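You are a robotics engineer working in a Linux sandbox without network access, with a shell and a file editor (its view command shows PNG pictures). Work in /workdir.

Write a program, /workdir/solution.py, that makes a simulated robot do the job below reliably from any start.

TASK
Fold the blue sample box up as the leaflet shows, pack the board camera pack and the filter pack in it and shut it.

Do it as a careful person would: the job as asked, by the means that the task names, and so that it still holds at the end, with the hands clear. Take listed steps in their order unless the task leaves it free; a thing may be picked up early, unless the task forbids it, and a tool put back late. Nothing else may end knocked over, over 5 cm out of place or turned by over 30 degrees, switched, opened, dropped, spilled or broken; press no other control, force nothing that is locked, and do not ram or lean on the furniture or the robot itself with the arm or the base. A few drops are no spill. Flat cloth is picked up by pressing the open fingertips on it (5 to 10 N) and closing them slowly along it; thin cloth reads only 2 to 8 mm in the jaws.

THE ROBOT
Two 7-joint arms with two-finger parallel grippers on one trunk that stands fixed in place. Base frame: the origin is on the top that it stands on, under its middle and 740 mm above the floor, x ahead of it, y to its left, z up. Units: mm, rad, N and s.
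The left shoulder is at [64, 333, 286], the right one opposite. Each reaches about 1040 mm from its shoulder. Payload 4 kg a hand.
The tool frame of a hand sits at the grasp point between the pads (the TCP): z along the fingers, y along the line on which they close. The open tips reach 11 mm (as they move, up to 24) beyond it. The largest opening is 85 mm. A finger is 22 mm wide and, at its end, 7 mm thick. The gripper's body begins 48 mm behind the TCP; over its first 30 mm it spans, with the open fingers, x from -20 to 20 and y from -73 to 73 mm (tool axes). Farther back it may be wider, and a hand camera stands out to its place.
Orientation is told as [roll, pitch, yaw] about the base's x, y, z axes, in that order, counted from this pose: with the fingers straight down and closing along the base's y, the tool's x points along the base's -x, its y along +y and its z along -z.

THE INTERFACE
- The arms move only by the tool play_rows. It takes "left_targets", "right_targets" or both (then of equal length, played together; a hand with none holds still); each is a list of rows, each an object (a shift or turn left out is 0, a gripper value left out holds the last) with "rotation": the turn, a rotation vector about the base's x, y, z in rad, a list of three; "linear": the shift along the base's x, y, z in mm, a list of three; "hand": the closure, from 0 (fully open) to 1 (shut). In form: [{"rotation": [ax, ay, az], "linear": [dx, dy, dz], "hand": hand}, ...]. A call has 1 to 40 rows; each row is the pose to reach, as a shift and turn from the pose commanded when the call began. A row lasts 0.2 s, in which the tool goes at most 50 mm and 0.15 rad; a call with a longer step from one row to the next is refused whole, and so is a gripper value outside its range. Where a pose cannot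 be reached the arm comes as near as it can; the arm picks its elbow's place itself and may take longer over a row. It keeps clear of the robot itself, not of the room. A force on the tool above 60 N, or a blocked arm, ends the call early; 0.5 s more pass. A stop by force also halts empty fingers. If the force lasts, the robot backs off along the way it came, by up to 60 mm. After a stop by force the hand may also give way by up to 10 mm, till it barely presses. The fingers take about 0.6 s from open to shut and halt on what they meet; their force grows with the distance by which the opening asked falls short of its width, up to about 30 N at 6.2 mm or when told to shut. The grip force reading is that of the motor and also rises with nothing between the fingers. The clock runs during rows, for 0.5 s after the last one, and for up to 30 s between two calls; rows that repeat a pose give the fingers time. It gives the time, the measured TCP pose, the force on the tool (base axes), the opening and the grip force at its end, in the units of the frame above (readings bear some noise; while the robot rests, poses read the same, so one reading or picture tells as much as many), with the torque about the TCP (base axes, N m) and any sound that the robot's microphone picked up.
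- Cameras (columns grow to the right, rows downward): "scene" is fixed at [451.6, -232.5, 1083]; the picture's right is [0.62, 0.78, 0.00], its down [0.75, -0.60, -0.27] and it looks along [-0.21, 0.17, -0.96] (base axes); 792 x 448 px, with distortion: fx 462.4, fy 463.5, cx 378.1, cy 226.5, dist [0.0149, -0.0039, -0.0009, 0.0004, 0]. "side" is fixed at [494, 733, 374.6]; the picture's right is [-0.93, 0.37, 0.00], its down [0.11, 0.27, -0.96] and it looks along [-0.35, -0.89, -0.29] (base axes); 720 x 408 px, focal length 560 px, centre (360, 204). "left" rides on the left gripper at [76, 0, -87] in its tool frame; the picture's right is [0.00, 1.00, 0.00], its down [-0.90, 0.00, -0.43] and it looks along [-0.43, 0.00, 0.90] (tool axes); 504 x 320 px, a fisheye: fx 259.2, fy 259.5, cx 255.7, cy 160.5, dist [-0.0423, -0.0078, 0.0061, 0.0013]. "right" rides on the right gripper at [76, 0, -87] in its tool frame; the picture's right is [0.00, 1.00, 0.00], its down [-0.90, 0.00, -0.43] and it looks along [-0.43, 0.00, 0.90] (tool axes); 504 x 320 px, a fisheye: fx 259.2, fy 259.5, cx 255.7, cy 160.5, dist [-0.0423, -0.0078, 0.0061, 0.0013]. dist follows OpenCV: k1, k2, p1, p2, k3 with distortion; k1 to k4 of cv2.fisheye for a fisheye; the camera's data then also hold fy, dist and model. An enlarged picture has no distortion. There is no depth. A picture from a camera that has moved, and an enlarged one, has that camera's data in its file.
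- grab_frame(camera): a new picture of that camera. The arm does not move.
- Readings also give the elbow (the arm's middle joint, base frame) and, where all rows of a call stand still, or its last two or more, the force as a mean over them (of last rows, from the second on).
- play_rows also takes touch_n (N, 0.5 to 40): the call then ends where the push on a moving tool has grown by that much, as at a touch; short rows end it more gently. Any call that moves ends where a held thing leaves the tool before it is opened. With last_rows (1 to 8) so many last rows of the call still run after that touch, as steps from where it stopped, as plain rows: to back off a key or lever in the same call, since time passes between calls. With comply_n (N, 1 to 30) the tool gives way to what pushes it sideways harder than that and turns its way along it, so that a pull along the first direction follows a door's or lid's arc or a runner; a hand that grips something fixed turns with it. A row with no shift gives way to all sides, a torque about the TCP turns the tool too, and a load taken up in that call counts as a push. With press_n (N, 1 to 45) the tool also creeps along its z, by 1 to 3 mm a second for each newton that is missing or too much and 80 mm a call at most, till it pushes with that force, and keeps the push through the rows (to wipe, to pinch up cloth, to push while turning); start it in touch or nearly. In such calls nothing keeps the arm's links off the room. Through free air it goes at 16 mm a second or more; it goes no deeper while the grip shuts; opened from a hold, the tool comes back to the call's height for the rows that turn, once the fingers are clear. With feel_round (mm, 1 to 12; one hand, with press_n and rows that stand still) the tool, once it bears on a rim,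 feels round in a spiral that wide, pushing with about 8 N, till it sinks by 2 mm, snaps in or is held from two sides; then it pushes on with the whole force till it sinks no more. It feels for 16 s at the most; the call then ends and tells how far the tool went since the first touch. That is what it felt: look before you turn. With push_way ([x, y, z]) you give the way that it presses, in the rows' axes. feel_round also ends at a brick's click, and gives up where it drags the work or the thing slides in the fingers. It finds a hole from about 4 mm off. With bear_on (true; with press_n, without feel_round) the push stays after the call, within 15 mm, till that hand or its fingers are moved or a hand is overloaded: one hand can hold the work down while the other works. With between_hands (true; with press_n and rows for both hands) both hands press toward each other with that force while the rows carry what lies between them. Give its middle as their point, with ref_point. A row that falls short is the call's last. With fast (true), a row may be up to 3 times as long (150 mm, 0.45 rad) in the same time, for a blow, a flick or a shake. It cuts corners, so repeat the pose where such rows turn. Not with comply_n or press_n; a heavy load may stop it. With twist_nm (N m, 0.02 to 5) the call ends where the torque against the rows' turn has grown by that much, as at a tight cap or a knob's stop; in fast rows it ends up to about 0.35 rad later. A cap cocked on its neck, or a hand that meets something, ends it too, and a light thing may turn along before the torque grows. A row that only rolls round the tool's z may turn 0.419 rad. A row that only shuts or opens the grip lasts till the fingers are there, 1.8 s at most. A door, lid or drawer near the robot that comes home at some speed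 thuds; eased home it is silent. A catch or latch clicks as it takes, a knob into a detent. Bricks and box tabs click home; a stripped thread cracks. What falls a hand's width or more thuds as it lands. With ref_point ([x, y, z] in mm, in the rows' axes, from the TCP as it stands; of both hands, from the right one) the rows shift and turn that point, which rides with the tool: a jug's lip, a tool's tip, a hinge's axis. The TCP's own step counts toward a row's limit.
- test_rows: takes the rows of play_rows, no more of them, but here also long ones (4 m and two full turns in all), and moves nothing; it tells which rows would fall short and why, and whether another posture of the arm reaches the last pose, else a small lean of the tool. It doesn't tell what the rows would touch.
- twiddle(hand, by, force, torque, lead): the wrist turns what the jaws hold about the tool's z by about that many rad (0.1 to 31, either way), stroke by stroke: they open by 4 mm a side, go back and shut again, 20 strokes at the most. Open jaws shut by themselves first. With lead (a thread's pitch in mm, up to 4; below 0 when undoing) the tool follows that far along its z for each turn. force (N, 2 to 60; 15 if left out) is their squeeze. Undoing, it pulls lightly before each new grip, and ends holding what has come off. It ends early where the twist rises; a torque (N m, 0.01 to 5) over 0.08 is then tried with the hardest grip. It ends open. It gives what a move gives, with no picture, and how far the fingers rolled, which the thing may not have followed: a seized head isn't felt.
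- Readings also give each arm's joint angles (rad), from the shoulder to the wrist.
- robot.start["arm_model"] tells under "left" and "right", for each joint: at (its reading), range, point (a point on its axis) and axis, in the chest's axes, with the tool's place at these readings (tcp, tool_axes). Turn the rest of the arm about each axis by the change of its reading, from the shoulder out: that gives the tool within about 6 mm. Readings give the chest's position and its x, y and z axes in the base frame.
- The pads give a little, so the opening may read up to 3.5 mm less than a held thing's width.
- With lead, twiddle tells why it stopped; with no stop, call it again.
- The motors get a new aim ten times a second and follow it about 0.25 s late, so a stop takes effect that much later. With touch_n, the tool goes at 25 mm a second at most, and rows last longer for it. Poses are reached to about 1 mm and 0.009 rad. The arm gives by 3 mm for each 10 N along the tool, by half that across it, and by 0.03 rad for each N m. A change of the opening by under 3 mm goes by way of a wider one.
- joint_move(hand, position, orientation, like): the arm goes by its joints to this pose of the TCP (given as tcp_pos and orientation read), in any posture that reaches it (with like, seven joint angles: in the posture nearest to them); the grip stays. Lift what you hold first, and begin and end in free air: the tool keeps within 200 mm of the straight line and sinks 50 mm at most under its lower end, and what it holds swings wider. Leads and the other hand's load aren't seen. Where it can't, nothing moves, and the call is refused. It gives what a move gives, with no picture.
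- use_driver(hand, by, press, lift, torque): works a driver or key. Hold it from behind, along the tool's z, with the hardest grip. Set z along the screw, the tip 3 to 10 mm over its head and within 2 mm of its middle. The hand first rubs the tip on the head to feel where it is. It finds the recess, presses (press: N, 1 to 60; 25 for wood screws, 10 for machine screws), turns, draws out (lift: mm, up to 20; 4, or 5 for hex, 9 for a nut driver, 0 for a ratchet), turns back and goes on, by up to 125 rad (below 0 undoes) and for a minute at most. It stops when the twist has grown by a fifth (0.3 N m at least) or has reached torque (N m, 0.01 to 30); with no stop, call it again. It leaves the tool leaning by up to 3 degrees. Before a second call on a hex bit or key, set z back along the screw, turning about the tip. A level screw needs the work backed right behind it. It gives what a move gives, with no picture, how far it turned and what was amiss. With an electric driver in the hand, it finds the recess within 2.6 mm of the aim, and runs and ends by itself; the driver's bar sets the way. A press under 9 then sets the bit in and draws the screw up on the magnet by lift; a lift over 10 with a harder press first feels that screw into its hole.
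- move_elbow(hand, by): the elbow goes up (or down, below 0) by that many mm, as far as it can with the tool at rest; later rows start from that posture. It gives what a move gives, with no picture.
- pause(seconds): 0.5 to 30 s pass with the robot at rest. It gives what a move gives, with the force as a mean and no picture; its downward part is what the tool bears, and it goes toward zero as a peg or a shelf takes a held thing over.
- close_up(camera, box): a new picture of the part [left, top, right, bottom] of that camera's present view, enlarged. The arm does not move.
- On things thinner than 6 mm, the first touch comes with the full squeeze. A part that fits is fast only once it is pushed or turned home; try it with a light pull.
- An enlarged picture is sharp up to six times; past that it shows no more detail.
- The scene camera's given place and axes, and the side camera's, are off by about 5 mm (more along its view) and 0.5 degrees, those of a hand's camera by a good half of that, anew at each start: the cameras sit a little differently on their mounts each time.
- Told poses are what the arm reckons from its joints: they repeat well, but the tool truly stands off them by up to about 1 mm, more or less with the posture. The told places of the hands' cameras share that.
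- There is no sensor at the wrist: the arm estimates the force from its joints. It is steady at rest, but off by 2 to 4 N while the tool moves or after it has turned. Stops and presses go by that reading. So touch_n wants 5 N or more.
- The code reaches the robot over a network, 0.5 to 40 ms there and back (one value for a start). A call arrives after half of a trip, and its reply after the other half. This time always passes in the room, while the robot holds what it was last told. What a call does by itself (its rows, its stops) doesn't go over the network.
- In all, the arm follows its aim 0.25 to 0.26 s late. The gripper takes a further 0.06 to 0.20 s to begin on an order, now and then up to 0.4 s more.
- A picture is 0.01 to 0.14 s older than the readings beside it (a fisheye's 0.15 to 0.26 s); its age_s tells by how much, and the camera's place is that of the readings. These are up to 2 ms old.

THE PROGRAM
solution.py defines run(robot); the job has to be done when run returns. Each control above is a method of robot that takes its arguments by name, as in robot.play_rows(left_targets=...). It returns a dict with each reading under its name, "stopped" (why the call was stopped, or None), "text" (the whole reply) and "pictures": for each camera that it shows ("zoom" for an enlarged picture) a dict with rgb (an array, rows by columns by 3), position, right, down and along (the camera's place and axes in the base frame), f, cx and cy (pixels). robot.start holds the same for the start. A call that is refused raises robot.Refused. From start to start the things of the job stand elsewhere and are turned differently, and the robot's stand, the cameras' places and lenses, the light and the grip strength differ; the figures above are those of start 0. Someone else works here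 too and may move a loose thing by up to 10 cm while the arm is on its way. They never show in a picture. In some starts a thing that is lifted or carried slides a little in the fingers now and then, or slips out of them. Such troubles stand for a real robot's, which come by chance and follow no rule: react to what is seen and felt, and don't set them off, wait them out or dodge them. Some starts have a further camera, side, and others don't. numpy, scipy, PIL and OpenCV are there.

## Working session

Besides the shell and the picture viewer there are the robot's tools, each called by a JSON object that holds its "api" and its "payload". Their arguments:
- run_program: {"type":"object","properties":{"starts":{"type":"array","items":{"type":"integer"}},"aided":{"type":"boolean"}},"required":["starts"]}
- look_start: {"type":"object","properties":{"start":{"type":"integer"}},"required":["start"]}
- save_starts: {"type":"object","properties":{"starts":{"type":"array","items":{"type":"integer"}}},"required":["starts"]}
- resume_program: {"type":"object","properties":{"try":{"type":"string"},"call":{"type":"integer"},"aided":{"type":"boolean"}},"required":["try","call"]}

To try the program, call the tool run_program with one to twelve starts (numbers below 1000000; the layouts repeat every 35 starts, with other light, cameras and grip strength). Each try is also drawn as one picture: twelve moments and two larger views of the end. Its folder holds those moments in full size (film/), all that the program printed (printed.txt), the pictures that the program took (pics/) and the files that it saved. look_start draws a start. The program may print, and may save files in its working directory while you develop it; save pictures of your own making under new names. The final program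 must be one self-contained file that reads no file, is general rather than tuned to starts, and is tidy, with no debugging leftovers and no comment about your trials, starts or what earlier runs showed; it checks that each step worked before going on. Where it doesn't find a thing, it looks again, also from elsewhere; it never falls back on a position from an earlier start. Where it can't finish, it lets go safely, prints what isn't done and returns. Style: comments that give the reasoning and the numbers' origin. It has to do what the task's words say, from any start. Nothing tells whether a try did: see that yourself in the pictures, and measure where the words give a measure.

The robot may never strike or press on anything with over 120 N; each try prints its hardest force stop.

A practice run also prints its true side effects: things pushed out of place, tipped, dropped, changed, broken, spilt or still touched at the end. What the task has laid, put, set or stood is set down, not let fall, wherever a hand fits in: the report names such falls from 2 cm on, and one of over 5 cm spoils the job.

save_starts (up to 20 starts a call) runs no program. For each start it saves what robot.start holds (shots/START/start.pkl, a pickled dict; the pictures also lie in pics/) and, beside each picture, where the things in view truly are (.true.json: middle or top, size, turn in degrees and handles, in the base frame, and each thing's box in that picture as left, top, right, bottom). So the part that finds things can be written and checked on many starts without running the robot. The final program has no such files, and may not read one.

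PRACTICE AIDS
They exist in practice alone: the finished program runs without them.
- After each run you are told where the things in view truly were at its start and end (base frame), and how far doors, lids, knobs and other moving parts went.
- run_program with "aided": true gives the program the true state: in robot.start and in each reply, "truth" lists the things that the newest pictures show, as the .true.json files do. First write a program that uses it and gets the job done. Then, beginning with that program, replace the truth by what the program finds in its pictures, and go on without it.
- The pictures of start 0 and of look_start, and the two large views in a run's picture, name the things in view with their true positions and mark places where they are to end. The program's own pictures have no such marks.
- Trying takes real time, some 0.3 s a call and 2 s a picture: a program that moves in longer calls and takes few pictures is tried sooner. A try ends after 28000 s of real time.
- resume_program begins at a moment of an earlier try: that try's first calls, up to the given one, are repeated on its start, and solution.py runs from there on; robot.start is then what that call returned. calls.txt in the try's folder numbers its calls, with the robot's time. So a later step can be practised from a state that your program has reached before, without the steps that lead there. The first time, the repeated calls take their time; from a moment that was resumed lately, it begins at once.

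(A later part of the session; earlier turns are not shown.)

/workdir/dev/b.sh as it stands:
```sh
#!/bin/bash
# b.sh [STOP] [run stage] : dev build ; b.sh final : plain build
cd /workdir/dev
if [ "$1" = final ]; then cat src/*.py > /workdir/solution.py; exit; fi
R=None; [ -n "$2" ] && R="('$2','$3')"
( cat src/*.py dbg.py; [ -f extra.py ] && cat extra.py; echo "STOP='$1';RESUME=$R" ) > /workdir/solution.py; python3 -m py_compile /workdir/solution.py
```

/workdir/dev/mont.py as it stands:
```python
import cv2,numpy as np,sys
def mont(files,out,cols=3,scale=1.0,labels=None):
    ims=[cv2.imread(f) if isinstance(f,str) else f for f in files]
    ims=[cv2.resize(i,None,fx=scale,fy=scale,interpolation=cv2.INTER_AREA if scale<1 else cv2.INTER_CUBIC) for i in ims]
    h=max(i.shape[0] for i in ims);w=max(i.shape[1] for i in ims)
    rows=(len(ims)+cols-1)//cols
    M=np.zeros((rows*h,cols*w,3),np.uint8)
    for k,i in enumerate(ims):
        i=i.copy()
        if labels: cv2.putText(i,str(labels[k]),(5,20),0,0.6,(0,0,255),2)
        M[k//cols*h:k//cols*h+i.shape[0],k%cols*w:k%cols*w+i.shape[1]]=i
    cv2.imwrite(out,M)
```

```bash
cd /workdir/dev; cat src/4_job.py
```

```text
# ------------------------------------------------------------------- the job

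def behind(crease, flat, angle, length, overlap, axes):
    """Shut fingertips that hold a flap at this angle from behind.

    flat is the way from the crease in which the flap lay.  The finger meets the
    flap's edge overlap above its tip or, past upright, its face that far from the edge.
    """
    along = flat * cos(angle) + Z * sin(angle)
    outward = flat * sin(angle) - Z * cos(angle)
    across = 0 if abs(axes[:, 0] @ flat) > abs(axes[:, 1] @ flat) else 1
    half = axes[:, across] * np.sign(axes[:, across] @ flat) * (11, 7)[across]
    up = -axes[:, 2]
    contact = length * along - overlap * up if up @ outward < 0 else (length - overlap) * along
    return crease + HALF_CARD * outward + half + contact


def finger_offset(normal, axes):
    """From a flap's middle plane to the middle of the shut fingertips that lean on it."""
    return HALF_CARD + 11 * abs(normal @ axes[:, 0]) + 7 * abs(normal @ axes[:, 1])


def interpolate(table, key):
    return [np.interp(key, table[:, 0], column) for column in table.T[1:]]


# How a shut hand pushes ears and wings round their upright creases while its links and
# camera keep clear of the walls and the lid.  Columns: flap's angle, distance from
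# the crease, height of the tips, camera toward, lean outward, lean toward the lid.
EAR_PUSH = {1: np.array([(-16, 48, 30, 0, 30, -35), (20, 46, 28, 0, 28, -33),
                         (60, 40, 20, -30, 20, -27), (100, 36, 15, -60, 12, -22),
                         (160, 36, 15, -90, 8, -22)], float),
            -1: np.array([(-16, 38, 28, 0, 0, -8), (40, 38, 28, -30, 0, -6),
                          (100, 36, 28, -70, 3, -5), (160, 36, 28, -90, 5, -5)], float)}
WING_PUSH = np.array([(20, 44, 54, 0, 14, -3), (50, 42, 50, 0, 24, -12), (90, 38, 40, 0, 28, -22),
                      (120, 34, 34, -20, 20, -28), (170, 34, 34, -30, 12, -28)], float)

BACK_CREASE = vec(0, HALF_DEPTH, HALF_CARD)
FRONT_CREASE = vec(0, -HALF_DEPTH, HALF_CARD)


def tuck_crease(rise, back=91):
    """The tuck's crease when the lid rises from the back wall at this angle (0 is shut)."""
    return BACK_CREASE + rot(X, back - 90) @ vec(0, 0, WALL) + LID * vec(0, -cos(rise), sin(rise))


def astride(rise, tuck, lean, opening):
    """Fingertips with the back one on the lid and the front one on the tuck, and their axes."""
    to_lid = 90 - rise - lean
    to_tuck = 180 - tuck - to_lid
    leaning = rot(X, lean)
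    corner = tuck_crease(rise) + rot(X, (to_lid - to_tuck) / 2) @ leaning @ Z * (
        HALF_CARD / sin((to_lid + to_tuck) / 2))
    depth = opening / (tan(to_lid) + tan(to_tuck))
    return corner + leaning @ vec(0, depth * tan(to_lid) - opening / 2, -depth), leaning @ tool(180)


# The flat blank rubs on the table evenly: its centre of friction and radius of gyration.
FRICTION_CENTRE, GYRATION = vec(0, 55, 0), 135
FLAT_PLACE = Place(210, 0, 90)          # where both hands reach the front wall
WORK_PLACE = Place(250, 0, 90)          # the upright lid clears the mast, the floor the table's edge


class Job:
    def __init__(self, robot):
        self.robot, self.arms = robot, Arms(robot)
        self.mounts = {camera: np.zeros(6) for camera in ("scene", "left", "right")}
        self.packs = the_packs()
        self.box = None
        self.folds = {}                 # the angles at which the panels are expected to stand
        self.leaflet_ahead = False

    # ---- small moves

    def on_box(self, tips, axes, opening=0):
        """A waypoint from fingertips and axes in the box frame."""
        return at_tips(self.box.world(tips), self.box.axes @ axes, opening)

    def rest_pose(self, hand, y=400):
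        return vec(300, SIDE[hand] * y, 300), tool(0), OPEN

    def hover_pose(self, hand):
        """Ahead of the upright lid, with the whole tray in the camera's view."""
        return vec(310, SIDE[hand] * 150, 245), tool(0), OPEN

    def rest(self, *hands):
        self.arms.move_both({hand: [self.rest_pose(hand)] for hand in hands}, speed=240)
        for hand in hands:
            self.arms.aim[hand] = self.arms.pose(hand)

    def hover(self, *hands):
        self.arms.move_both({hand: [self.hover_pose(hand)] for hand in hands}, speed=240)

    def rise(self, hand, height):
        """Straight up to this height of the TCP, if it is lower."""
        lack = height - self.arms.here(hand)[0][2]
        if lack > 0:
            self.arms.shift(hand, lack * Z)

    def let_go(self, hand, opening=35, distance=80):
        self.arms.set_jaws(hand, opening)
        self.arms.move(hand, backed(self.arms.here(hand), distance))

    def pin(self, hand, tips, axes, force, *before):
        """Hold the card down with shut fingertips."""
        self.arms.move(hand, *before, self.on_box(vec(*tips) + 8 * Z, axes))
        self.arms.touch(hand, -18 * Z, "the card")
        self.arms.press(hand, force)

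    def carry(self, hand, goal, speed=100):
        """Slide the box, which this hand holds by a wall, to another place."""
        start, held = self.box, self.arms.here(hand)
        turn = wrap(goal.yaw - start.yaw)
        way = [shifted(turned(held, start.middle, rot(Z, share * turn)),
                       share * (goal.middle - start.middle))
               for share in np.linspace(0, 1, 2 + int(abs(turn) / 10))[1:]]
        self.arms.move(hand, *way, speed=speed)
        self.box = goal

    # ---- looking

    def look(self, *cameras):
        time.sleep(.3)                  # a hand camera's picture is up to 0.26 s old
        return [View(camera, self.arms.take(self.robot.grab_frame(camera=camera))["pictures"][camera],
                     self.mounts[camera]) for camera in cameras]

    def locate(self, views, calibrate=False):
        """Find the box in these views: first close to where it should be, then farther off."""
        for span, turn_span in ((15, 5), (120, 30)):
            guess = search_box(views, self.folds, self.box, span, turn_span)
            place, firmness, mounts = fit_box(views, self.folds, guess, calibrate)
            if firmness > 10:
                self.box = place
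                self.mounts.update(mounts)
                return True
        return False

    def measure(self, *hands):
        """Measure the box's place from these free hands, and from elsewhere if need be."""
        self.hover(*hands)
        views = self.look(*hands)
        if self.locate(views):
            return
        hand = hands[0]
        side = SIDE[hand]
        self.arms.move(hand, (vec(320, side * 230, 260), tool(side * 50, 5, side * 12), OPEN))
        views += self.look(hand, "scene")
        self.hover(hand)
        if not self.locate(views):
            raise Trouble("the box is not to be seen")

    def take_posture(self):
        """Up from wherever the hands stand, then to a posture with the elbows up."""
        arms = self.arms
        arms.move_both({hand: [(vec(*arms.here(hand)[0][:2], 370), arms.here(hand)[1], OPEN)]
                        for hand in SHOULDER})
        for hand in sorted(SHOULDER, key=lambda hand: -abs(arms.here(hand)[0][1])):
            position, axes, _ = self.rest_pose(hand)
            try:
                arms.take(self.robot.joint_move(
                    hand=hand, position=(position + 50 * Z).tolist(),
                    orientation=Rotation.from_matrix(axes @ Arms.LEVEL).as_euler("xyz").tolist(),
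                    like=[-.3, 0, 0, 1.8, 0, 1.4, 0]))
            except self.robot.Refused:
                pass                    # the rows below take it there in the posture that it has
            arms.aim[hand] = arms.pose(hand)
        self.rest(*SHOULDER)

    def survey(self):
        """Find the blank and the packs, and fit the cameras' mounts on the blank's outline."""
        views = self.look("scene", "left", "right")
        self.hover(*SHOULDER)
        views += self.look("left", "right")
        for chosen in (views[:1], views):
            self.box = search_box(chosen, {}, Place(170, 0, 0), 280, 180)
            if self.locate(views, calibrate=True):
                break
        else:
            raise Trouble("the blank is not to be seen")
        # The leaflet stands beyond the blank's lid.
        self.leaflet_ahead = self.box.yaw < 0
        for pack in self.packs:
            self.seek(pack, views)

    def calibrate(self):
        """Two views from each hand, a quarter turn apart, tell its camera's mount from the box's place."""
        arms = self.arms
        arms.move_both({hand: [(vec(260, side * 190, 230), tool(side * 90, 0, side * 5), OPEN)]
                        for side, hand in HAND.items()})
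        views = self.look("left", "right")
        arms.move_both({hand: [(vec(280, side * 110, 200), tool(0), OPEN)]
                        for side, hand in HAND.items()})
        views += self.look("left", "right")
        if not self.locate(views, calibrate=True):
            raise Trouble("the blank is not to be seen")

    def spot(self, pack, views, z=0, xs=(-120, 480), ys=(-760, 760)):
        """Whether the pack shows in these views; other things match its print by under 0.78."""
        found = [find_pack(view, pack, z + pack.height, xs, ys) for view in views]
        place, match = max(found, key=lambda item: item[1])
        if match > .82:
            pack.place = place
        return match > .82

    def seek(self, pack, views=()):
        """Look for the pack in these views, then from one place after another."""
        if views and self.spot(pack, views):
            return
        self.rest(*SHOULDER)
        if self.spot(pack, self.look("scene", "left", "right")):
            return
        for position, toward, lean in (((240, 170, 270), 0, 10), ((260, 540, 270), 0, 10),
                                       ((300, 330, 270), -60, 0)):
            self.arms.move_both({hand: [(vec(*position) * vec(1, side, 1), tool(side * toward, lean), OPEN)]
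                                 for side, hand in HAND.items()})
            if self.spot(pack, self.look("left", "right", "scene")):
                self.rest(*SHOULDER)
                return
        raise Trouble(f"the {pack.name} is not to be seen")

    # ---- the packs

    def pack_grip(self, pack, place, quarter, lean, z=0):
        """The grip on a pack, the wrist leaning along its long (quarter 0, 2) or short side."""
        axes = rot(Z, place.yaw + 90 * quarter) @ tool(0, lean)
        width = pack.length if quarter % 2 else pack.WIDTH
        # The lower corner of the fingertips stays 3 over the ground, the pads' middle on the pack's.
        tips = place.middle + (z + 3 + 11 * sin(lean)) * Z + axes[:, 2] * vec(6, 6, 0)
        return at_tips(tips, axes, width)[0], axes, min(OPEN, width + 30)

    def carrying_way(self, hand, pack, goal, quarter, lean):
        """Low over the table, first out from between the robot's posts, then across."""
        start = pack.place
        corner = vec(max(start.middle[0], goal.middle[0]), start.middle[1], 0)
        grips = [self.pack_grip(pack, place, quarter, lean) for place in (start, goal)]
        turn = np.degrees(between(hand, *grips)[3])
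        turn += wrap(goal.yaw - start.yaw - turn)
        way = []
        for share in np.linspace(0, 1, 13):
            middle = [np.interp(share, (0, .5, 1), values)
                      for values in zip(start.middle, corner, goal.middle)]
            place = Place(*middle[:2], start.yaw + share * turn)
            way.append((*self.pack_grip(pack, place, quarter, lean, 14)[:2], None))
        return way

    def plan_pick(self, pack, goals, grips, failed):
        """The hand, grip and goal with most room on the way; a goal is (middle, hand's heading)."""
        plans = []
        for hand in SHOULDER:
            for quarter, lean in grips:
                if (hand, quarter, lean) in failed:
                    continue
                grip = self.pack_grip(pack, pack.place, quarter, lean)
                for rank, middle in enumerate(goals):
                    # It ends with its long side along x.
                    for toward in ((90, -90) if quarter % 2 else (0,)):
                        goal = Place(*middle, toward - 90 * quarter)
                        way = self.carrying_way(hand, pack, goal, quarter, lean)
                        gap = min(room(hand, waypoint, self.leaflet_ahead)
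                                  for waypoint in [grip, backed(grip, 110)] + way)
                        if gap > 5:
                            score = min(gap, 30) - lean / 2 - 10 * rank - 5 * (quarter % 2)
                            plans.append((score, hand, quarter, lean, goal))
        return max(plans, key=lambda plan: plan[0])[1:] if plans else None

    def pick(self, hand, pack, quarter, lean):
        """Look at the pack from just above, and take it if it still lies there."""
        arms, planned = self.arms, pack.place
        above = backed(self.pack_grip(pack, planned, quarter, lean), 110)
        arms.move(hand, (vec(max(above[0][0], 240), above[0][1], 240), *above[1:]), above)
        x, y = planned.middle[:2]
        if not self.spot(pack, self.look(hand), 0, (x - 130, x + 130), (y - 130, y + 130)):
            pack.place = None
            raise Trouble(f"the {pack.name} is no longer there")
        if not pack.place.near(planned, 25, 15):
            raise Trouble(f"the {pack.name} has been moved")
        grip = self.pack_grip(pack, pack.place, quarter, lean)
        arms.move(hand, backed(grip, 35))
        if arms.move(hand, grip, touch_n=8) and np.linalg.norm(arms.here(hand)[0] - grip[0]) > 5:
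            raise Trouble(f"a finger met the {pack.name}")
        width = pack.length if quarter % 2 else pack.WIDTH
        arms.grasp(hand, width - 6, width + 3, "the " + pack.name)

    def set_down(self, hand, depth, gap):
        """Lower a held pack till it stands, and open by so much."""
        self.arms.touch(hand, -depth * Z, "the pack stand", force=5)
        self.arms.set_jaws(hand, min(OPEN, self.arms.opening(hand) + gap))

    def withdraw(self, hand):
        """Let go of whatever the hand has, and go up and away."""
        if hand in self.arms.holds:
            self.arms.set_jaws(hand, min(OPEN, self.arms.opening(hand) + 25))
        position = self.arms.here(hand)[0]
        if position[2] < 200:
            self.arms.move(hand, backed(self.arms.here(hand), 70))
            self.rise(hand, 240)
        self.rest(hand)

    def in_the_way(self, pack):
        """Whether it lies where the blank, its flaps or the hands will pass."""
        x, y = pack.place.middle[:2]
        near_blank = np.linalg.norm(self.box.world(OUTLINE) - pack.place.middle, axis=1).min() < 45
        return near_blank or abs(y) < (355 if x > 130 else 290)

    def free_spots(self, pack):
        """Places beside the work, clear of the blank and of the other pack, nearest first."""
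        things = [self.box.world(OUTLINE)] + [other.place.middle[None] for other in self.packs
                                              if other is not pack and other.place]
        gaps = [50, 100]
        spots = [(x, side * y) for side in (1, -1) for x, y in ((245, 372), (170, 400), (245, 470))
                 if y < 420 or side * pack.place.middle[1] > 420 or side * self.box.middle[1] > 100]
        spots = [spot for spot in spots
                 if all(np.linalg.norm(thing[:, :2] - spot, axis=1).min() > gap
                        for thing, gap in zip(things, gaps))]
        spots.sort(key=lambda spot: np.linalg.norm(pack.place.middle[:2] - spot) + 150 * (spot[0] < 200))
        # If only the far hand can take it, that hand brings it to where the near one can.
        return spots[:3] + [(270, np.sign(pack.place.middle[1]) * 235)]

    def put_aside(self, pack):
        """Set a pack down beside the work, turned so that it can be taken for the box."""
        failed = []
        grips = [(quarter, lean) for quarter in range(4) for lean in (10, 20, 30, 40)]
        for _ in range(5):
            if pack.place is None:
                self.seek(pack)
            plan = self.plan_pick(pack, self.free_spots(pack), grips, failed)
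            if plan is None:
                break
            hand, quarter, lean, goal = plan
            self.rest(*SHOULDER)
            try:
                self.pick(hand, pack, quarter, lean)
                way, pack.place = self.carrying_way(hand, pack, goal, quarter, lean), None
                self.arms.move(hand, *way, speed=150)
                self.set_down(hand, 22, 25)
                pack.place = goal
                return
            except Trouble as trouble:
                print("Trying again:", trouble)
                if "cannot reach" in str(trouble):
                    failed.append((hand, quarter, lean))
            finally:
                self.withdraw(hand)
        raise Trouble(f"the {pack.name} could not be put aside")

    def clear_table(self):
        for pack in self.packs:
            for _ in range(3):
                if self.in_the_way(pack):
                    self.put_aside(pack)

    # ---- bringing the flat blank between the arms

    def plan_drag(self, shift):
        """Where two open fingertips can press on one panel and go most of this way."""
        plans = []
        seats = [(0, 0, 90, 0), (0, 167, 90, 0), (0, 85, 90, 5), (0, 247, 90, 10), (0, -80, 90, 15)]
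        seats += [(side * x, 0, 0, 10) for side in (1, -1) for x in (119, 185)]
        for x, y, across, cost in seats:
            for hand in SHOULDER:
                for toward in (across, across + 180):
                    for lean in (0, 15, 30):
                        # The finger's corner that bears on the card is to be on the seat.
                        axes = rot(Z, toward) @ tool(0, lean)
                        tips = vec(x, y, 3) - (11 * axes[:, 0] if lean else 0)
                        start = self.on_box(tips, axes, 70)
                        gaps = np.minimum.accumulate([
                            room(hand, shifted(start, share * shift), self.leaflet_ahead)
                            for share in np.linspace(0, 1, 11)])
                        steps = int((gaps > 8).sum()) - 1
                        if steps > 1 and all(self.can_enter(hand, shifted(start, share * shift))
                                             for share in (0, steps / 10)):
                            score = 20 * steps + min(gaps[steps], 30) - cost - lean / 3
                            plans.append((score, hand, start, shift * steps / 10))
        if not plans:
            raise Trouble("no hand reaches the blank")
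        return max(plans, key=lambda plan: plan[0])[1:]

    def entry(self, waypoint):
        """The way from the free room ahead of the robot down to 50 over a waypoint on the table."""
        above = shifted(waypoint, 50 * Z)
        outside = vec(np.clip(above[0][0], 220, 320), above[0][1], 200)
        return [shifted(above, share * (outside - above[0])) for share in np.linspace(1, 0, 5)]

    def can_enter(self, hand, waypoint):
        return all(room(hand, pose, self.leaflet_ahead) > 5 for pose in self.entry(waypoint))

    def approach(self, hand, waypoint):
        self.rest(HAND[-SIDE[hand]])
        self.arms.move(hand, *self.entry(waypoint), shifted(waypoint, 8 * Z))
        self.arms.touch(hand, -18 * Z, "the table", force=5)

    def drag(self, shift):
        """Card follows pressing fingertips by about five sixths of their way."""
        shift = shift * min(1, 170 / np.linalg.norm(shift))
        hand, start, stroke = self.plan_drag(shift * 1.2)
        arms, pressing = self.arms, {"press_n": 14, "push_way": [0, 0, -1]}
        self.approach(hand, start)
        arms.move(hand, *[arms.here(hand)] * 3, **pressing)
        arms.shift(hand, stroke, speed=120, **pressing)
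        self.box = Place(*(self.box.middle + stroke / 1.2)[:2], self.box.yaw)
        self.leave_table(hand)

    def leave_table(self, hand):
        self.arms.move(hand, *self.entry(self.arms.here(hand))[::-1])

    def plan_turn(self, angle):
        """The push on an edge that turns the blank farthest toward this angle, or None.

        A push turns it about a point on the far side of its centre of friction,
        at the squared radius of gyration over the push's lever.
        """
        edges = [(vec(side * 190, end * 49.5, 0), -end * Y) for side in (1, -1) for end in (1, -1)]
        edges += [(vec(side * x, y, 0), -side * X) for side in (1, -1)
                  for x, y in ((72.5, 242), (134.5, -80), (128.5, 177))]
        outline = self.box.world(OUTLINE)
        limit = max(LEAFLET_FOOT - 10, outline[:, 0].max() + 3) if self.leaflet_ahead else np.inf
        plans = []
        for point, inward in edges:
            lever = np.cross(point - FRICTION_CENTRE, inward)[2]
            if lever * angle < 0:
                continue
            pivot = self.box.world(FRICTION_CENTRE + np.cross(Z, inward) * GYRATION ** 2 / lever)
            for hand in SHOULDER:
                for quarter in range(4):
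                    axes = tool(heading(inward) + 90 * quarter)
                    contact = self.on_box(point - inward * (7 if quarter % 2 else 11), axes)
                    way = [shifted(contact, -14 * self.box.axes @ inward)]
                    if not self.can_enter(hand, way[0]):
                        continue
                    for step in range(0, int(min(abs(angle), 70)) + 1, 5):
                        turn = rot(Z, np.sign(angle) * step)
                        waypoint = turned(contact, pivot, turn)
                        centre = pivot + turn @ (self.box.world(FRICTION_CENTRE) - pivot)
                        swept = pivot + (outline - pivot) @ turn.T
                        if (room(hand, waypoint, self.leaflet_ahead) < 8
                                or not self.can_enter(hand, waypoint) or swept[:, 0].max() > limit
                                or centre[0] < 20 or abs(centre[1]) > 230
                                or any(np.linalg.norm(swept - pack.place.middle, axis=1).min() < 50
                                       for pack in self.packs if pack.place)):
                            break
                        way.append(waypoint)
                    turned_by = 5 * (len(way) - 2)
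                    if turned_by >= 20:
                        turn = rot(Z, np.sign(angle) * turned_by)
                        after = Place(*(pivot + turn @ (self.box.middle - pivot))[:2],
                                      self.box.yaw + np.sign(angle) * turned_by)
                        plans.append((turned_by + abs(lever) / 20, hand, way, after))
        return max(plans, key=lambda plan: plan[0])[1:] if plans else None

    def push(self, hand, way, after):
        """The card is 3 thick, so the fingertips have to stay on the table as they push."""
        self.approach(hand, way[0])
        lowered = self.arms.here(hand)[0] - way[0][0]
        self.arms.move(hand, *[shifted(waypoint, lowered * Z) for waypoint in way[1:]], speed=80,
                       press_n=6, push_way=[0, 0, -1])
        self.arms.shift(hand, unit(way[-2][0] - way[-1][0]) * 5 + 3 * Z)
        self.box = after
        self.leave_table(hand)

    def next_flat_move(self):
        """The next drag or push as (method, arguments), or None when the blank lies right."""
        angle = wrap(90 - self.box.yaw)
        shift = FLAT_PLACE.middle - self.box.middle
        if self.leaflet_ahead:
            shift[0] = min(shift[0], LEAFLET_FOOT - 28 - self.box.world(OUTLINE)[:, 0].max())
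        if abs(angle) < 21:
            return (self.drag, [shift]) if np.linalg.norm(shift) > 22 else None
        plan = self.plan_turn(angle)
        if plan:
            return self.push, plan
        # No push has room: bring it to where it can spin, 240 being its radius.
        centre = self.box.world(FRICTION_CENTRE)
        if self.leaflet_ahead:
            shift = vec(LEAFLET_FOOT - 265, np.clip(centre[1], -60, 60), 0) - centre
        if np.linalg.norm(shift) < 20:
            shift = vec(0, -np.sign(centre[1]) * 100, 0)
        return self.drag, [shift]

    def square_up(self):
        """Drag and turn the flat blank till it lies between the arms, its lid toward the robot."""
        for _ in range(14):
            move = self.next_flat_move()
            if move is None:
                self.calibrate()
                if self.next_flat_move() is None:
                    return
                continue
            move[0](*move[1])
            self.measure(*SHOULDER)
        raise Trouble("the blank could not be brought between the arms")
```

```bash
cd /workdir/dev; cat src/5_fold.py
```

```text
    # ---- step 2 of the leaflet: front and back wall

    def wall_push(self, crease, flat, angles, axes, length=WALL, overlap=15):
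        way = [behind(crease, flat, angle, length, overlap, axes) for angle in angles]
        return [self.on_box(vec(*tips[:2], max(tips[2], 1)), axes) for tips in way]

    def lift_front_edge(self, preload):
        """No finger gets under flat card, but a pad that bears on its edge lifts it by friction."""
        arms, axes = self.arms, tool(0)
        pad = vec(0, OPEN / 2, 0)       # from the outer pad to the middle of the open jaws
        outside = self.on_box(vec(45, -122, 8) + pad, axes, OPEN)
        arms.move("left", shifted(outside, 70 * Z), outside)
        arms.touch("left", -14 * Z, "the table", force=5)
        if not arms.shift("left", self.box.axes @ (11 * Y), touch_n=6, speed=10):
            return                      # the edge stands off the table already
        arms.shift("left", self.box.axes @ (preload * Y))
        edge = self.box.local(arms.here("left")[0]) - pad - tip_length(OPEN) * Z
        crease = vec(45, 0, 0) + FRONT_CREASE
        arms.move("left", *[self.on_box(crease + rot(X, -angle) @ (edge - crease) + pad, axes, OPEN)
                            for angle in (11, 22, 33, 45)], speed=150)
        arms.shift("left", self.box.axes @ vec(0, -30, 0))

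    def raise_front(self, preload):
        """The right hand holds the floor down; the left ends up holding the front wall."""
        arms, axes, crease = self.arms, tool(0), vec(62, 0, 0) + FRONT_CREASE
        self.hover("left")
        holder = tool(180, -12, -10)
        self.pin("right", (-32, 28, 5), holder, 42, self.on_box(vec(-50, 15, 90), holder))
        self.folds["front"] = 45
        self.lift_front_edge(preload)
        arms.move("left", self.on_box(vec(62, -128, 50), axes), self.on_box(vec(62, -128, 1), axes))
        arms.move("left", *self.wall_push(crease, -Y, range(5, 131, 9), axes), speed=90)
        arms.wait(3)
        top = crease + vec(0, -4, 85)
        arms.move("left", *self.wall_push(crease, -Y, range(120, 59, -15), axes),
                  self.on_box(top - 36 * Y, axes), self.on_box(top, axes, 60))
        arms.move("left", (*self.on_box(crease + 35 * Z, axes)[:2], 60))
        arms.grasp("left", 1.5, 6, "the front wall")
        arms.shift("right", 60 * Z)

    def swung(self, angle, radius=2 * HALF_DEPTH):
        """The left hand on the front wall, with the floor swung up about the back crease."""
        crease = BACK_CREASE + 62 * X + rot(X, -angle) @ (-radius * Y)
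        lean = rot(X, -min(angle, 20))  # more would bring the wrist to the mast
        return self.on_box(crease + lean @ (35 * Z), lean @ tool(0))

    def crease_back(self):
        """Crease the back wall by swinging the floor up while the lid's side is held down."""
        arms, axes = self.arms, tool(180, 0, 8)
        self.carry("left", Place(262, 0, 90))
        # Held by the back wall at first, so that the lid's own crease stays whole and stiff.
        self.pin("right", (-70, 105, 3), axes, 15, self.on_box(vec(-70, 105, 70), axes))
        arms.move("left", *[self.swung(angle) for angle in range(5, 86, 5)], speed=80)
        arms.move("left", *[self.swung(angle) for angle in range(80, 49, -5)], speed=120)
        axes = tool(180)
        arms.shift("right", 30 * Z)
        arms.move("right", self.on_box(vec(-110, 110, 90), axes))
        # Past upright there is no room there, and the hand holds the lid's wing instead.
        self.box = Place(300, 25, 90)
        arms.move_both({"left": [self.swung(50)], "right": [self.on_box(vec(-105, 150, 70), axes)]},
                       speed=80)
        self.pin("right", (-100, 178, 3), axes, 15, self.on_box(vec(-100, 178, 50), axes))
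        arms.move("left", *[self.swung(angle, 107.5) for angle in range(56, 123, 6)], speed=80)
        arms.wait(5)
        arms.move("left", *[self.swung(angle) for angle in range(116, 73, -6)], speed=120)
        arms.move("right", self.on_box(vec(-110, 185, 60), axes), self.on_box(vec(-135, 175, 160), axes),
                  self.on_box(vec(-240, 60, 230), axes))
        # As the floor comes down the lid rises, and its end, 220 from the crease, has to
        # pass in front of the mast's foot (60 from its axis, 117 high).
        way = []
        for angle in (74, *range(70, -1, -5)):
            self.box = Place(np.interp(angle, (0, 10, 20, 30, 40), (250, 285, 312, 330, 342)), 0, 90)
            way.append(self.swung(angle))
        arms.move("left", *way, speed=100)
        arms.wait(4)                    # the front crease, opened by the swing, sets again
        self.let_go("left", OPEN, 70)
        self.folds.update(front=50, back=60)

    def stand_back_wall(self):
        """Push the lid over by its wing, then follow it down to the wall and press that."""
        arms, axes = self.arms, tool(180, 0, 8)

        def push(angles, x=-97, length=154, overlap=20):
            return self.wall_push(BACK_CREASE + x * X, Y, angles, axes, length, overlap)

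        start = shifted(push([46])[0], self.box.axes @ (8 * Y))
        arms.move("right", self.on_box(vec(-190, 90, 220), axes),
                  *[shifted(start, self.box.axes @ shift) for shift in (vec(-40, -10, 90), vec(-12, 0, 50))],
                  start)
        arms.move("right", *push(range(46, 119, 6)), *push([122], -55, 150), *push([125], -30, WALL + 4, 15),
                  speed=100)
        arms.move("right", *push(range(130, 159, 4), -30, WALL + 4, 15), speed=40)
        arms.wait(6)
        arms.move("right", *push([140, 125], -30, WALL + 4, 15), *push([122], -55, 150),
                  *push([110, 95, 78]), speed=120)
        arms.shift("right", vec(0, -30, 90))
        self.folds["back"] = 86

    def stand_front_wall(self):
        arms = self.arms

        def push(angles):
            """The wrist keeps back from the leaflet at first, and from the lid at the end."""
            return [self.wall_push(FRONT_CREASE - 30 * X, -Y, [angle],
                                   tool(180, 0, np.interp(angle, (50, 120), (8, -14))))[0]
                    for angle in angles]

        start = push([40])[0]
        arms.move("right", self.on_box(vec(-190, 60, 250), tool(180)),
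                  self.on_box(vec(-150, -90, 200), tool(180)), shifted(start, 60 * Z), start)
        arms.move("right", *push(range(50, 131, 10)), speed=120)
        arms.move("right", *push(range(134, 159, 4)), speed=40)
        arms.wait(6)
        way = push(range(140, 69, -10))
        arms.move("right", *way, shifted(way[-1], 70 * Z), speed=120)
        self.hover("right")
        self.folds["front"] = 87

    def stand_walls(self):
        axes = tool(0, 10, -22)
        self.pin("left", (195, 0, 5), axes, 30, self.on_box(vec(195, 0, 90), axes))
        self.stand_back_wall()
        self.stand_front_wall()
        self.arms.shift("left", 110 * Z)

    # ---- step 3: the ears

    def hold_front(self, side, x=46, lean=20):
        """Leaning outward, the hand leaves the middle and the other side free."""
        hand = HAND[side]
        grip = (*self.on_box(vec(side * x, -HALF_DEPTH, 35), side_tool(side, 0, lean))[:2], 45)
        self.arms.move(hand, backed(grip, 80), grip)
        self.arms.grasp(hand, 1.5, 6, "the front wall")

    def fold_ear(self, side, end):
        """end is 1 for the back wall's ear and -1 for the front wall's."""
        arms, hand = self.arms, HAND[side]

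        def push(angle, shift=(0, 0, 0)):
            radius, z, *leaning = interpolate(EAR_PUSH[end], angle)
            axes = side_tool(side, *leaning)
            along = vec(side * cos(angle), -end * sin(angle), 0)
            normal = vec(side * sin(angle), end * cos(angle), 0)
            # A finger that leans over the ear meets its top edge, not its face.
            over = max(0, normal @ axes[:, 2]) / -axes[2, 2] * (np.interp(radius, (36, 48), (56, 46)) - z)
            tips = vec(side * EAR_CREASE, end * HALF_DEPTH, z) + radius * along
            return self.on_box(tips + (finger_offset(normal, axes) + over) * normal + shift, axes)

        if end > 0:
            arms.move(hand, push(-16, (side * 60, -60, 90)), push(-16, (side * 30, 12, 0)),
                      push(-16, (0, 12, 0)))
        else:
            arms.move(hand, push(-16, (0, -8, 70)), push(-16, (0, -8, 0)))
        arms.move(hand, *[push(angle) for angle in np.linspace(-16, 150, 17)], speed=80)
        arms.wait(6)
        way = [push(angle) for angle in np.linspace(135, 70, 6)]
        arms.move(hand, *way, backed(way[-1], 80), speed=120)
        self.folds["back ear" if end > 0 else "front ear", side] = 88

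    def nudge_back_wall(self, side):
        """Folding the ears leaves the back wall leaning back; a push on the wing rights it."""
        hand, axes = HAND[side], side_tool(side, 0, 0, 8)
        way = self.wall_push(BACK_CREASE + side * 97 * X, Y, (70, 80, 90, 96), axes, 154, 20)
        beside = [self.on_box(vec(side * 185, 20, 215), axes),
                  shifted(way[0], self.box.axes @ vec(side * 50, 0, 60))]
        self.arms.move(hand, *beside, way[0])
        self.arms.move(hand, *way[1:], speed=80)
        self.arms.move(hand, *way[1::-1], *beside[::-1])

    # ---- steps 4 and 5: the side walls

    def crease_side(self, hand, side):
        """Tip the box onto its side flap, which afterwards stands off the table."""
        held, pivot = self.arms.here(hand), self.box.world(side * HALF_LENGTH * X)
        way = [turned(held, pivot, rot(self.box.axes @ Y, side * angle)) for angle in range(0, 46, 5)]
        self.arms.move(hand, *way[1:], speed=100)
        self.arms.wait(4)
        self.arms.move(hand, *way[-2::-1], speed=100)
        self.folds["outer", side] = 20

    def roll_side(self, side):
        """Open jaws raise the flap and roll it over the ears: the inner finger does the pushing."""
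        arms, hand, axes = self.arms, HAND[side], side_tool(side, -90, 0, -14)

        def inner_finger(x, z, opening=50, told=None):
            tips = vec(side * (x + 7 + opening / 2), -4, z)
            return *self.on_box(tips, axes, opening)[:2], told or opening

        arms.move(hand, inner_finger(235, 130), inner_finger(235, 10))
        # The flap is 131 long; the finger meets its end 15 above its tip.
        arms.move(hand, *[inner_finger(89.5 + 131 * cos(angle), max(8, 131 * sin(angle) - 15))
                          for angle in range(10, 91, 10)], speed=120)
        # The ears stop the outer wall, and the inner wall bends over about the rim.
        arms.move(hand, *[inner_finger(88 - radius * sin(angle) + 1.5 * cos(angle),
                                       63 + radius * cos(angle) + 1.5 * sin(angle))
                          for angle, radius in zip(range(10, 91, 10), np.linspace(52.7, 50, 9))], speed=60)
        # Down on its free edge, then the jaws shut on both walls till they lie together.
        arms.move(hand, inner_finger(36, 55), inner_finger(36, 32),
                  *[inner_finger(84 - opening, 30, opening) for opening in range(45, 14, -5)], speed=40)
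        arms.move(hand, *[inner_finger(72.5, 30, 11)] * 3, *[inner_finger(72.5, 30, 11, 8)] * 3)
        arms.set_jaws(hand, 24)

    def seat_side(self, side):
        """A press on the rim sends the two tabs into their slots.  Returns the rim's height."""
        arms, hand, axes = self.arms, HAND[side], side_tool(side, -90, 0, -14)
        arms.move(hand, (*self.on_box(vec(side * 83, 0, 80), axes)[:2], None))
        arms.move(hand, self.on_box(vec(side * 83, 0, 74), axes))
        arms.touch(hand, -14 * Z, "the side wall", force=5)
        arms.shift(hand, -6 * Z, speed=15)
        height = arms.pose(hand)[0][2] + tip_length(0) * axes[2, 2] - 11 * sin(14)
        arms.shift(hand, 30 * Z)
        self.folds.update({(name, side): 90 for name in ("outer", "rim", "inner")}, front=90)
        return height

    def hold_side(self, side, y=-8, lean=14):
        hand = HAND[side]
        grip = (*self.on_box(vec(side * 84.75, y, 33), side_tool(side, -90, 0, -lean))[:2], 30)
        self.arms.move(hand, backed(grip, 55), grip)
        self.arms.grasp(hand, 7, 13, "the side wall")

    def fold_side(self, side):
        holder, clicks = HAND[-side], self.arms.clicks
        self.measure(HAND[side])
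        self.rest(HAND[side])
        self.crease_side(holder, side)
        self.roll_side(side)
        self.seat_side(side)
        self.hold_side(side)
        if self.arms.clicks < clicks + 2:
            raise Trouble("the tabs of a side wall did not click home")
        self.let_go(holder)

    # ---- packing

    def lay_in(self, hand, pack, quarter, x):
        """Carry the held pack low to the box, over its side wall and down onto its floor."""
        arms = self.arms
        yaw = self.box.yaw - 90 - 90 * quarter
        beside = Place(*self.box.world(vec(np.sign(pack.place.middle[1]) * 190, 5, 0))[:2], yaw)
        goal = Place(*self.box.world(vec(x, 5, 0))[:2], yaw)
        way, pack.place = self.carrying_way(hand, pack, beside, quarter, 20), None
        way += [(*self.pack_grip(pack, place, quarter, 20, z)[:2], None)
                for place, z in ((beside, RIM + 16), (goal, RIM + 16))]
        arms.move(hand, *way, speed=150)
        if arms.shift(hand, -(RIM + 3) * Z, touch_n=7):
            arms.move(hand, *way[:-4:-1])
            self.set_down(hand, 22, 25)
            raise Trouble(f"the {pack.name} met the box")
        self.set_down(hand, 18, 8)
        pack.place = goal

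    def slide_pack(self, hand, side):
        """The hand's links allow it only 21 from the middle, so the first pack is pushed on to 41."""
        arms, axes = self.arms, tool(-90, 0, -20)
        arms.move(hand, backed(arms.here(hand), 35))
        arms.set_jaws(hand, 0)
        arms.move(hand, *[self.on_box(vec(side * x, 0, z), axes)
                          for x, z in ((-15, 42), (-15, 11))], speed=100)
        arms.move(hand, *[self.on_box(vec(side * x, 0, 11), axes) for x in (10, 10, 5)], speed=40)

    def pack_one(self, pack, first):
        grips, failed = [(0, 20), (2, 20)], []
        for _ in range(6):
            if pack.place is None:
                self.seek(pack)
            beside = self.box.world(vec(np.sign(pack.place.middle[1]) * 190, 5, 0))[:2]
            plan = self.plan_pick(pack, [beside], grips, failed)
            if plan is None:
                self.put_aside(pack)
                failed = []
                continue
            hand, quarter = plan[:2]
            self.rest(*[other for other in SHOULDER if other != hand])
            try:
                self.pick(hand, pack, quarter, 20)
                self.lay_in(hand, pack, quarter, 21 if first else -21)
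                if first:
                    self.slide_pack(hand, 1)
                self.arms.move(hand, backed(self.arms.here(hand), 110))
                return hand
            except Trouble as trouble:
                print("Trying again:", trouble)
                if "cannot reach" in str(trouble):
                    failed.append((hand, quarter, 20))
                self.withdraw(hand)
        raise Trouble(f"the {pack.name} could not be packed")

    def pack_box(self):
        self.measure(*SHOULDER)
        for pack in self.packs:
            hand = self.pack_one(pack, pack is self.packs[0])
            self.measure(hand)

    # ---- step 6: wings and tuck

    def fold_wing(self, side):
        """A whole crease is stiffer than the lid's hold, so the jaws break it; a push does the rest."""
        arms, hand = self.arms, HAND[side]

        def grip(angle, up=0, opening=None):
            turn = rot(Z, -side * angle)
            tips = vec(side * WING_CREASE, 56, 118 + up) + turn @ (side * 38 * X)
            return *self.on_box(tips, turn @ side_tool(side, 0))[:2], opening

        def push(angle, shift=(0, 0, 0)):
            radius, z, *leaning = interpolate(WING_PUSH, angle)
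            axes = side_tool(side, *leaning)
            # The back wall has 4 degrees of play either way, and the push takes it up.
            lid = rot(X, np.interp(angle, (70, 110), (1, -7)))
            along = lid @ vec(side * cos(angle), -sin(angle), 0)
            normal = lid @ vec(side * sin(angle), cos(angle), 0)
            tips = BACK_CREASE + side * WING_CREASE * X + lid @ ((WALL + z) * Z) + radius * along
            return self.on_box(tips + finger_offset(normal, axes) * normal + shift, axes)

        arms.move(hand, grip(0, 120, 45), grip(0))
        arms.grasp(hand, 1.5, 6, "a wing")
        arms.move(hand, *[grip(angle) for angle in (*range(10, 101, 10), 100, 100, 100, 100)])
        arms.move(hand, *[grip(angle) for angle in range(90, 49, -10)])
        self.let_go(hand, 25, 60)
        arms.move(hand, push(20, (side * 15, 0, 60)), push(20))
        arms.move(hand, *[push(angle) for angle in np.linspace(30, 158, 14)], speed=70)
        arms.wait(6)
        way = [push(angle) for angle in np.linspace(143, 70, 6)]
        arms.move(hand, *way, backed(way[-1], 60), speed=120)
        self.folds["wing", side] = 92

    def crease_tuck(self):
        """The jaws break the tuck's crease; tilting farther would take the wrist too far out."""
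        arms = self.arms

        def grip(angle, reach=24, opening=None):
            turn = rot(X, angle - 4)
            tips = tuck_crease(94, 86) - 50 * X + turn @ (reach * Z)
            return *self.on_box(tips, turn @ tool(180))[:2], opening

        arms.move("right", self.on_box(vec(-170, 0, 260), tool(180), 60), grip(0, 85), grip(0))
        arms.grasp("right", 1.5, 6, "the tuck")
        arms.move("right", *[grip(angle) for angle in range(8, 65, 8)])
        arms.wait(4)
        arms.move("right", *[grip(angle) for angle in (56, 48, 40)])
        self.let_go("right", 25, 65)
        self.folds["tuck"] = 40

    # ---- step 7: shutting the lid

    def press_rim(self, side):
        """Two fingertips on the rim's outer half hold the box and leave the wing room to enter."""
        hand, axes = HAND[side], side_tool(side, 0, 21)
        seat = self.on_box(vec(side * 93, -18, RIM + 8), axes, 44)
        self.arms.move(hand, self.on_box(vec(side * 135, -60, 130), side_tool(side, -45, 10, -10), 44),
                       shifted(seat, self.box.axes @ vec(side * 30, 0, 50)), seat)
        self.arms.touch(hand, -18 * Z, "the rim", force=5)
        self.arms.press(hand, 17, self.box.axes @ vec(-side * .19, 0, -1))

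    def shut_lid(self):
        """The open jaws sit astride the corner of lid and tuck and steer the tuck in."""
        arms, x, upright = self.arms, -35 * X, tool(180)

        def over_corner(y, z):
            return self.on_box(tuck_crease(89) + x + vec(0, y, z), upright, 50)

        def on_corner(rise, tuck, lean):
            tips, axes = astride(rise, tuck, lean, 34)
            return self.on_box(tips + x, axes, 34)

        def on_lid(rise, lean, opening):
            tips = tuck_crease(rise, 90) + rot(X, -rise) @ vec(0, 28, HALF_CARD)
            return self.on_box(tips + x + rot(X, lean) @ (-opening / 2 * Y), rot(X, lean) @ upright, opening)

        # The front finger folds the tuck down while the lid is still upright and stiff.
        arms.move("right", over_corner(0, 90), over_corner(42, 75), over_corner(42, 20))
        arms.move("right", over_corner(-2, 16), over_corner(-2, -10), speed=50)
        arms.move("right", *[on_corner(*state) for state in np.linspace((86, 112, 0), (42, 118, 16), 10)],
                  speed=45)
        # Folded by 118, the tuck's end passes inside the front wall.
        arms.move("right", *[on_corner(*state) for state in np.linspace((38, 118, 20), (23, 112, 30), 4)],
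                  speed=40)
        arms.move("right", on_lid(22, 15, 38), *[on_lid(rise, 0, 44) for rise in (20, 14, 8, 3)], speed=40)
        arms.touch("right", -12 * Z, "the lid come home", force=8)
        arms.wait(3)
        height = arms.pose("right")[0][2] - tip_length(44)
        arms.shift("right", 60 * Z)
        self.folds.update({"back": 90, "lid": 90, "tuck": 90, ("wing", 1): 90, ("wing", -1): 90})
        return height

    # ---- the whole job

    def get_ready(self):
        self.take_posture()
        self.survey()
        self.clear_table()

    def front_wall_up(self):
        self.raise_front(6)

    def walls_up(self):
        self.measure(*SHOULDER)
        self.stand_walls()

    def left_ears(self):
        self.hold_front(1, 38, 12)
        self.measure("right")
        for end in (1, -1):
            self.fold_ear(-1, end)

    def right_ears(self):
        self.let_go("left", 45)
        self.hover("left")
        self.hold_front(-1)
        self.measure("left")
        for end in (1, -1):
            self.fold_ear(1, end)
        self.nudge_back_wall(1)

    def right_side(self):
        self.fold_side(1)

    def left_side(self):
        self.fold_side(-1)
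        self.let_go("right")

    def wings(self):
        for side in (1, -1):
            self.hover(HAND[-side])
            self.hold_side(-side, -25, 18)
            if HAND[side] in self.arms.holds:
                self.let_go(HAND[side])
            self.carry(HAND[-side], Place(265, -side * 40, 90))
            self.measure(HAND[side])
            self.fold_wing(side)

    def tuck(self):
        self.carry("left", Place(250, 40, 90))
        self.crease_tuck()
        self.carry("left", Place(265, 40, 90))

    def shut(self):
        self.let_go("left", distance=60)
        self.press_rim(1)
        self.measure("right")
        self.shut_lid()
        self.arms.shift("left", self.box.axes @ vec(30, 0, 80))
        self.measure(*SHOULDER)
        self.rest(*SHOULDER)

    def steps(self):
        return [self.get_ready, self.square_up, self.front_wall_up, self.crease_back, self.walls_up,
                self.left_ears, self.right_ears, self.right_side, self.left_side, self.pack_box,
                self.wings, self.tuck, self.shut]


def run(robot):
    job = Job(robot)
    for step in job.steps():
        step()
```

```bash
cd /workdir/dev; cat ed.py z.py; ls extra.py 2>/dev/null; ./b.sh; ls /workdir/runs | tail -3
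```

```text
def sub(f,*pairs):
    p=f'/workdir/dev/src/{f}.py';s=open(p).read()
    for a,b in zip(pairs[::2],pairs[1::2]):
        assert s.count(a)==1,(s.count(a),a);s=s.replace(a,b)
    open(p,'w').write(s)
import sys,glob,os
from mont import *
d=sorted(glob.glob('/workdir/runs/*'),key=lambda p:int(os.path.basename(p).split('_')[0]))[-1]
pat=sys.argv[1] if len(sys.argv)>1 else 'zoom'
f=sorted(glob.glob(d+f'/pics/*{pat}*.png'))
if len(sys.argv)>4: f=eval('f'+sys.argv[4])
mont(f,'/workdir/dev/a.png',int(sys.argv[2]) if len(sys.argv)>2 else 3,float(sys.argv[3]) if len(sys.argv)>3 else .8,[os.path.basename(x)[:-4] for x in f]);print(d,len(f))
033_start32
034_start32
035_start32
```

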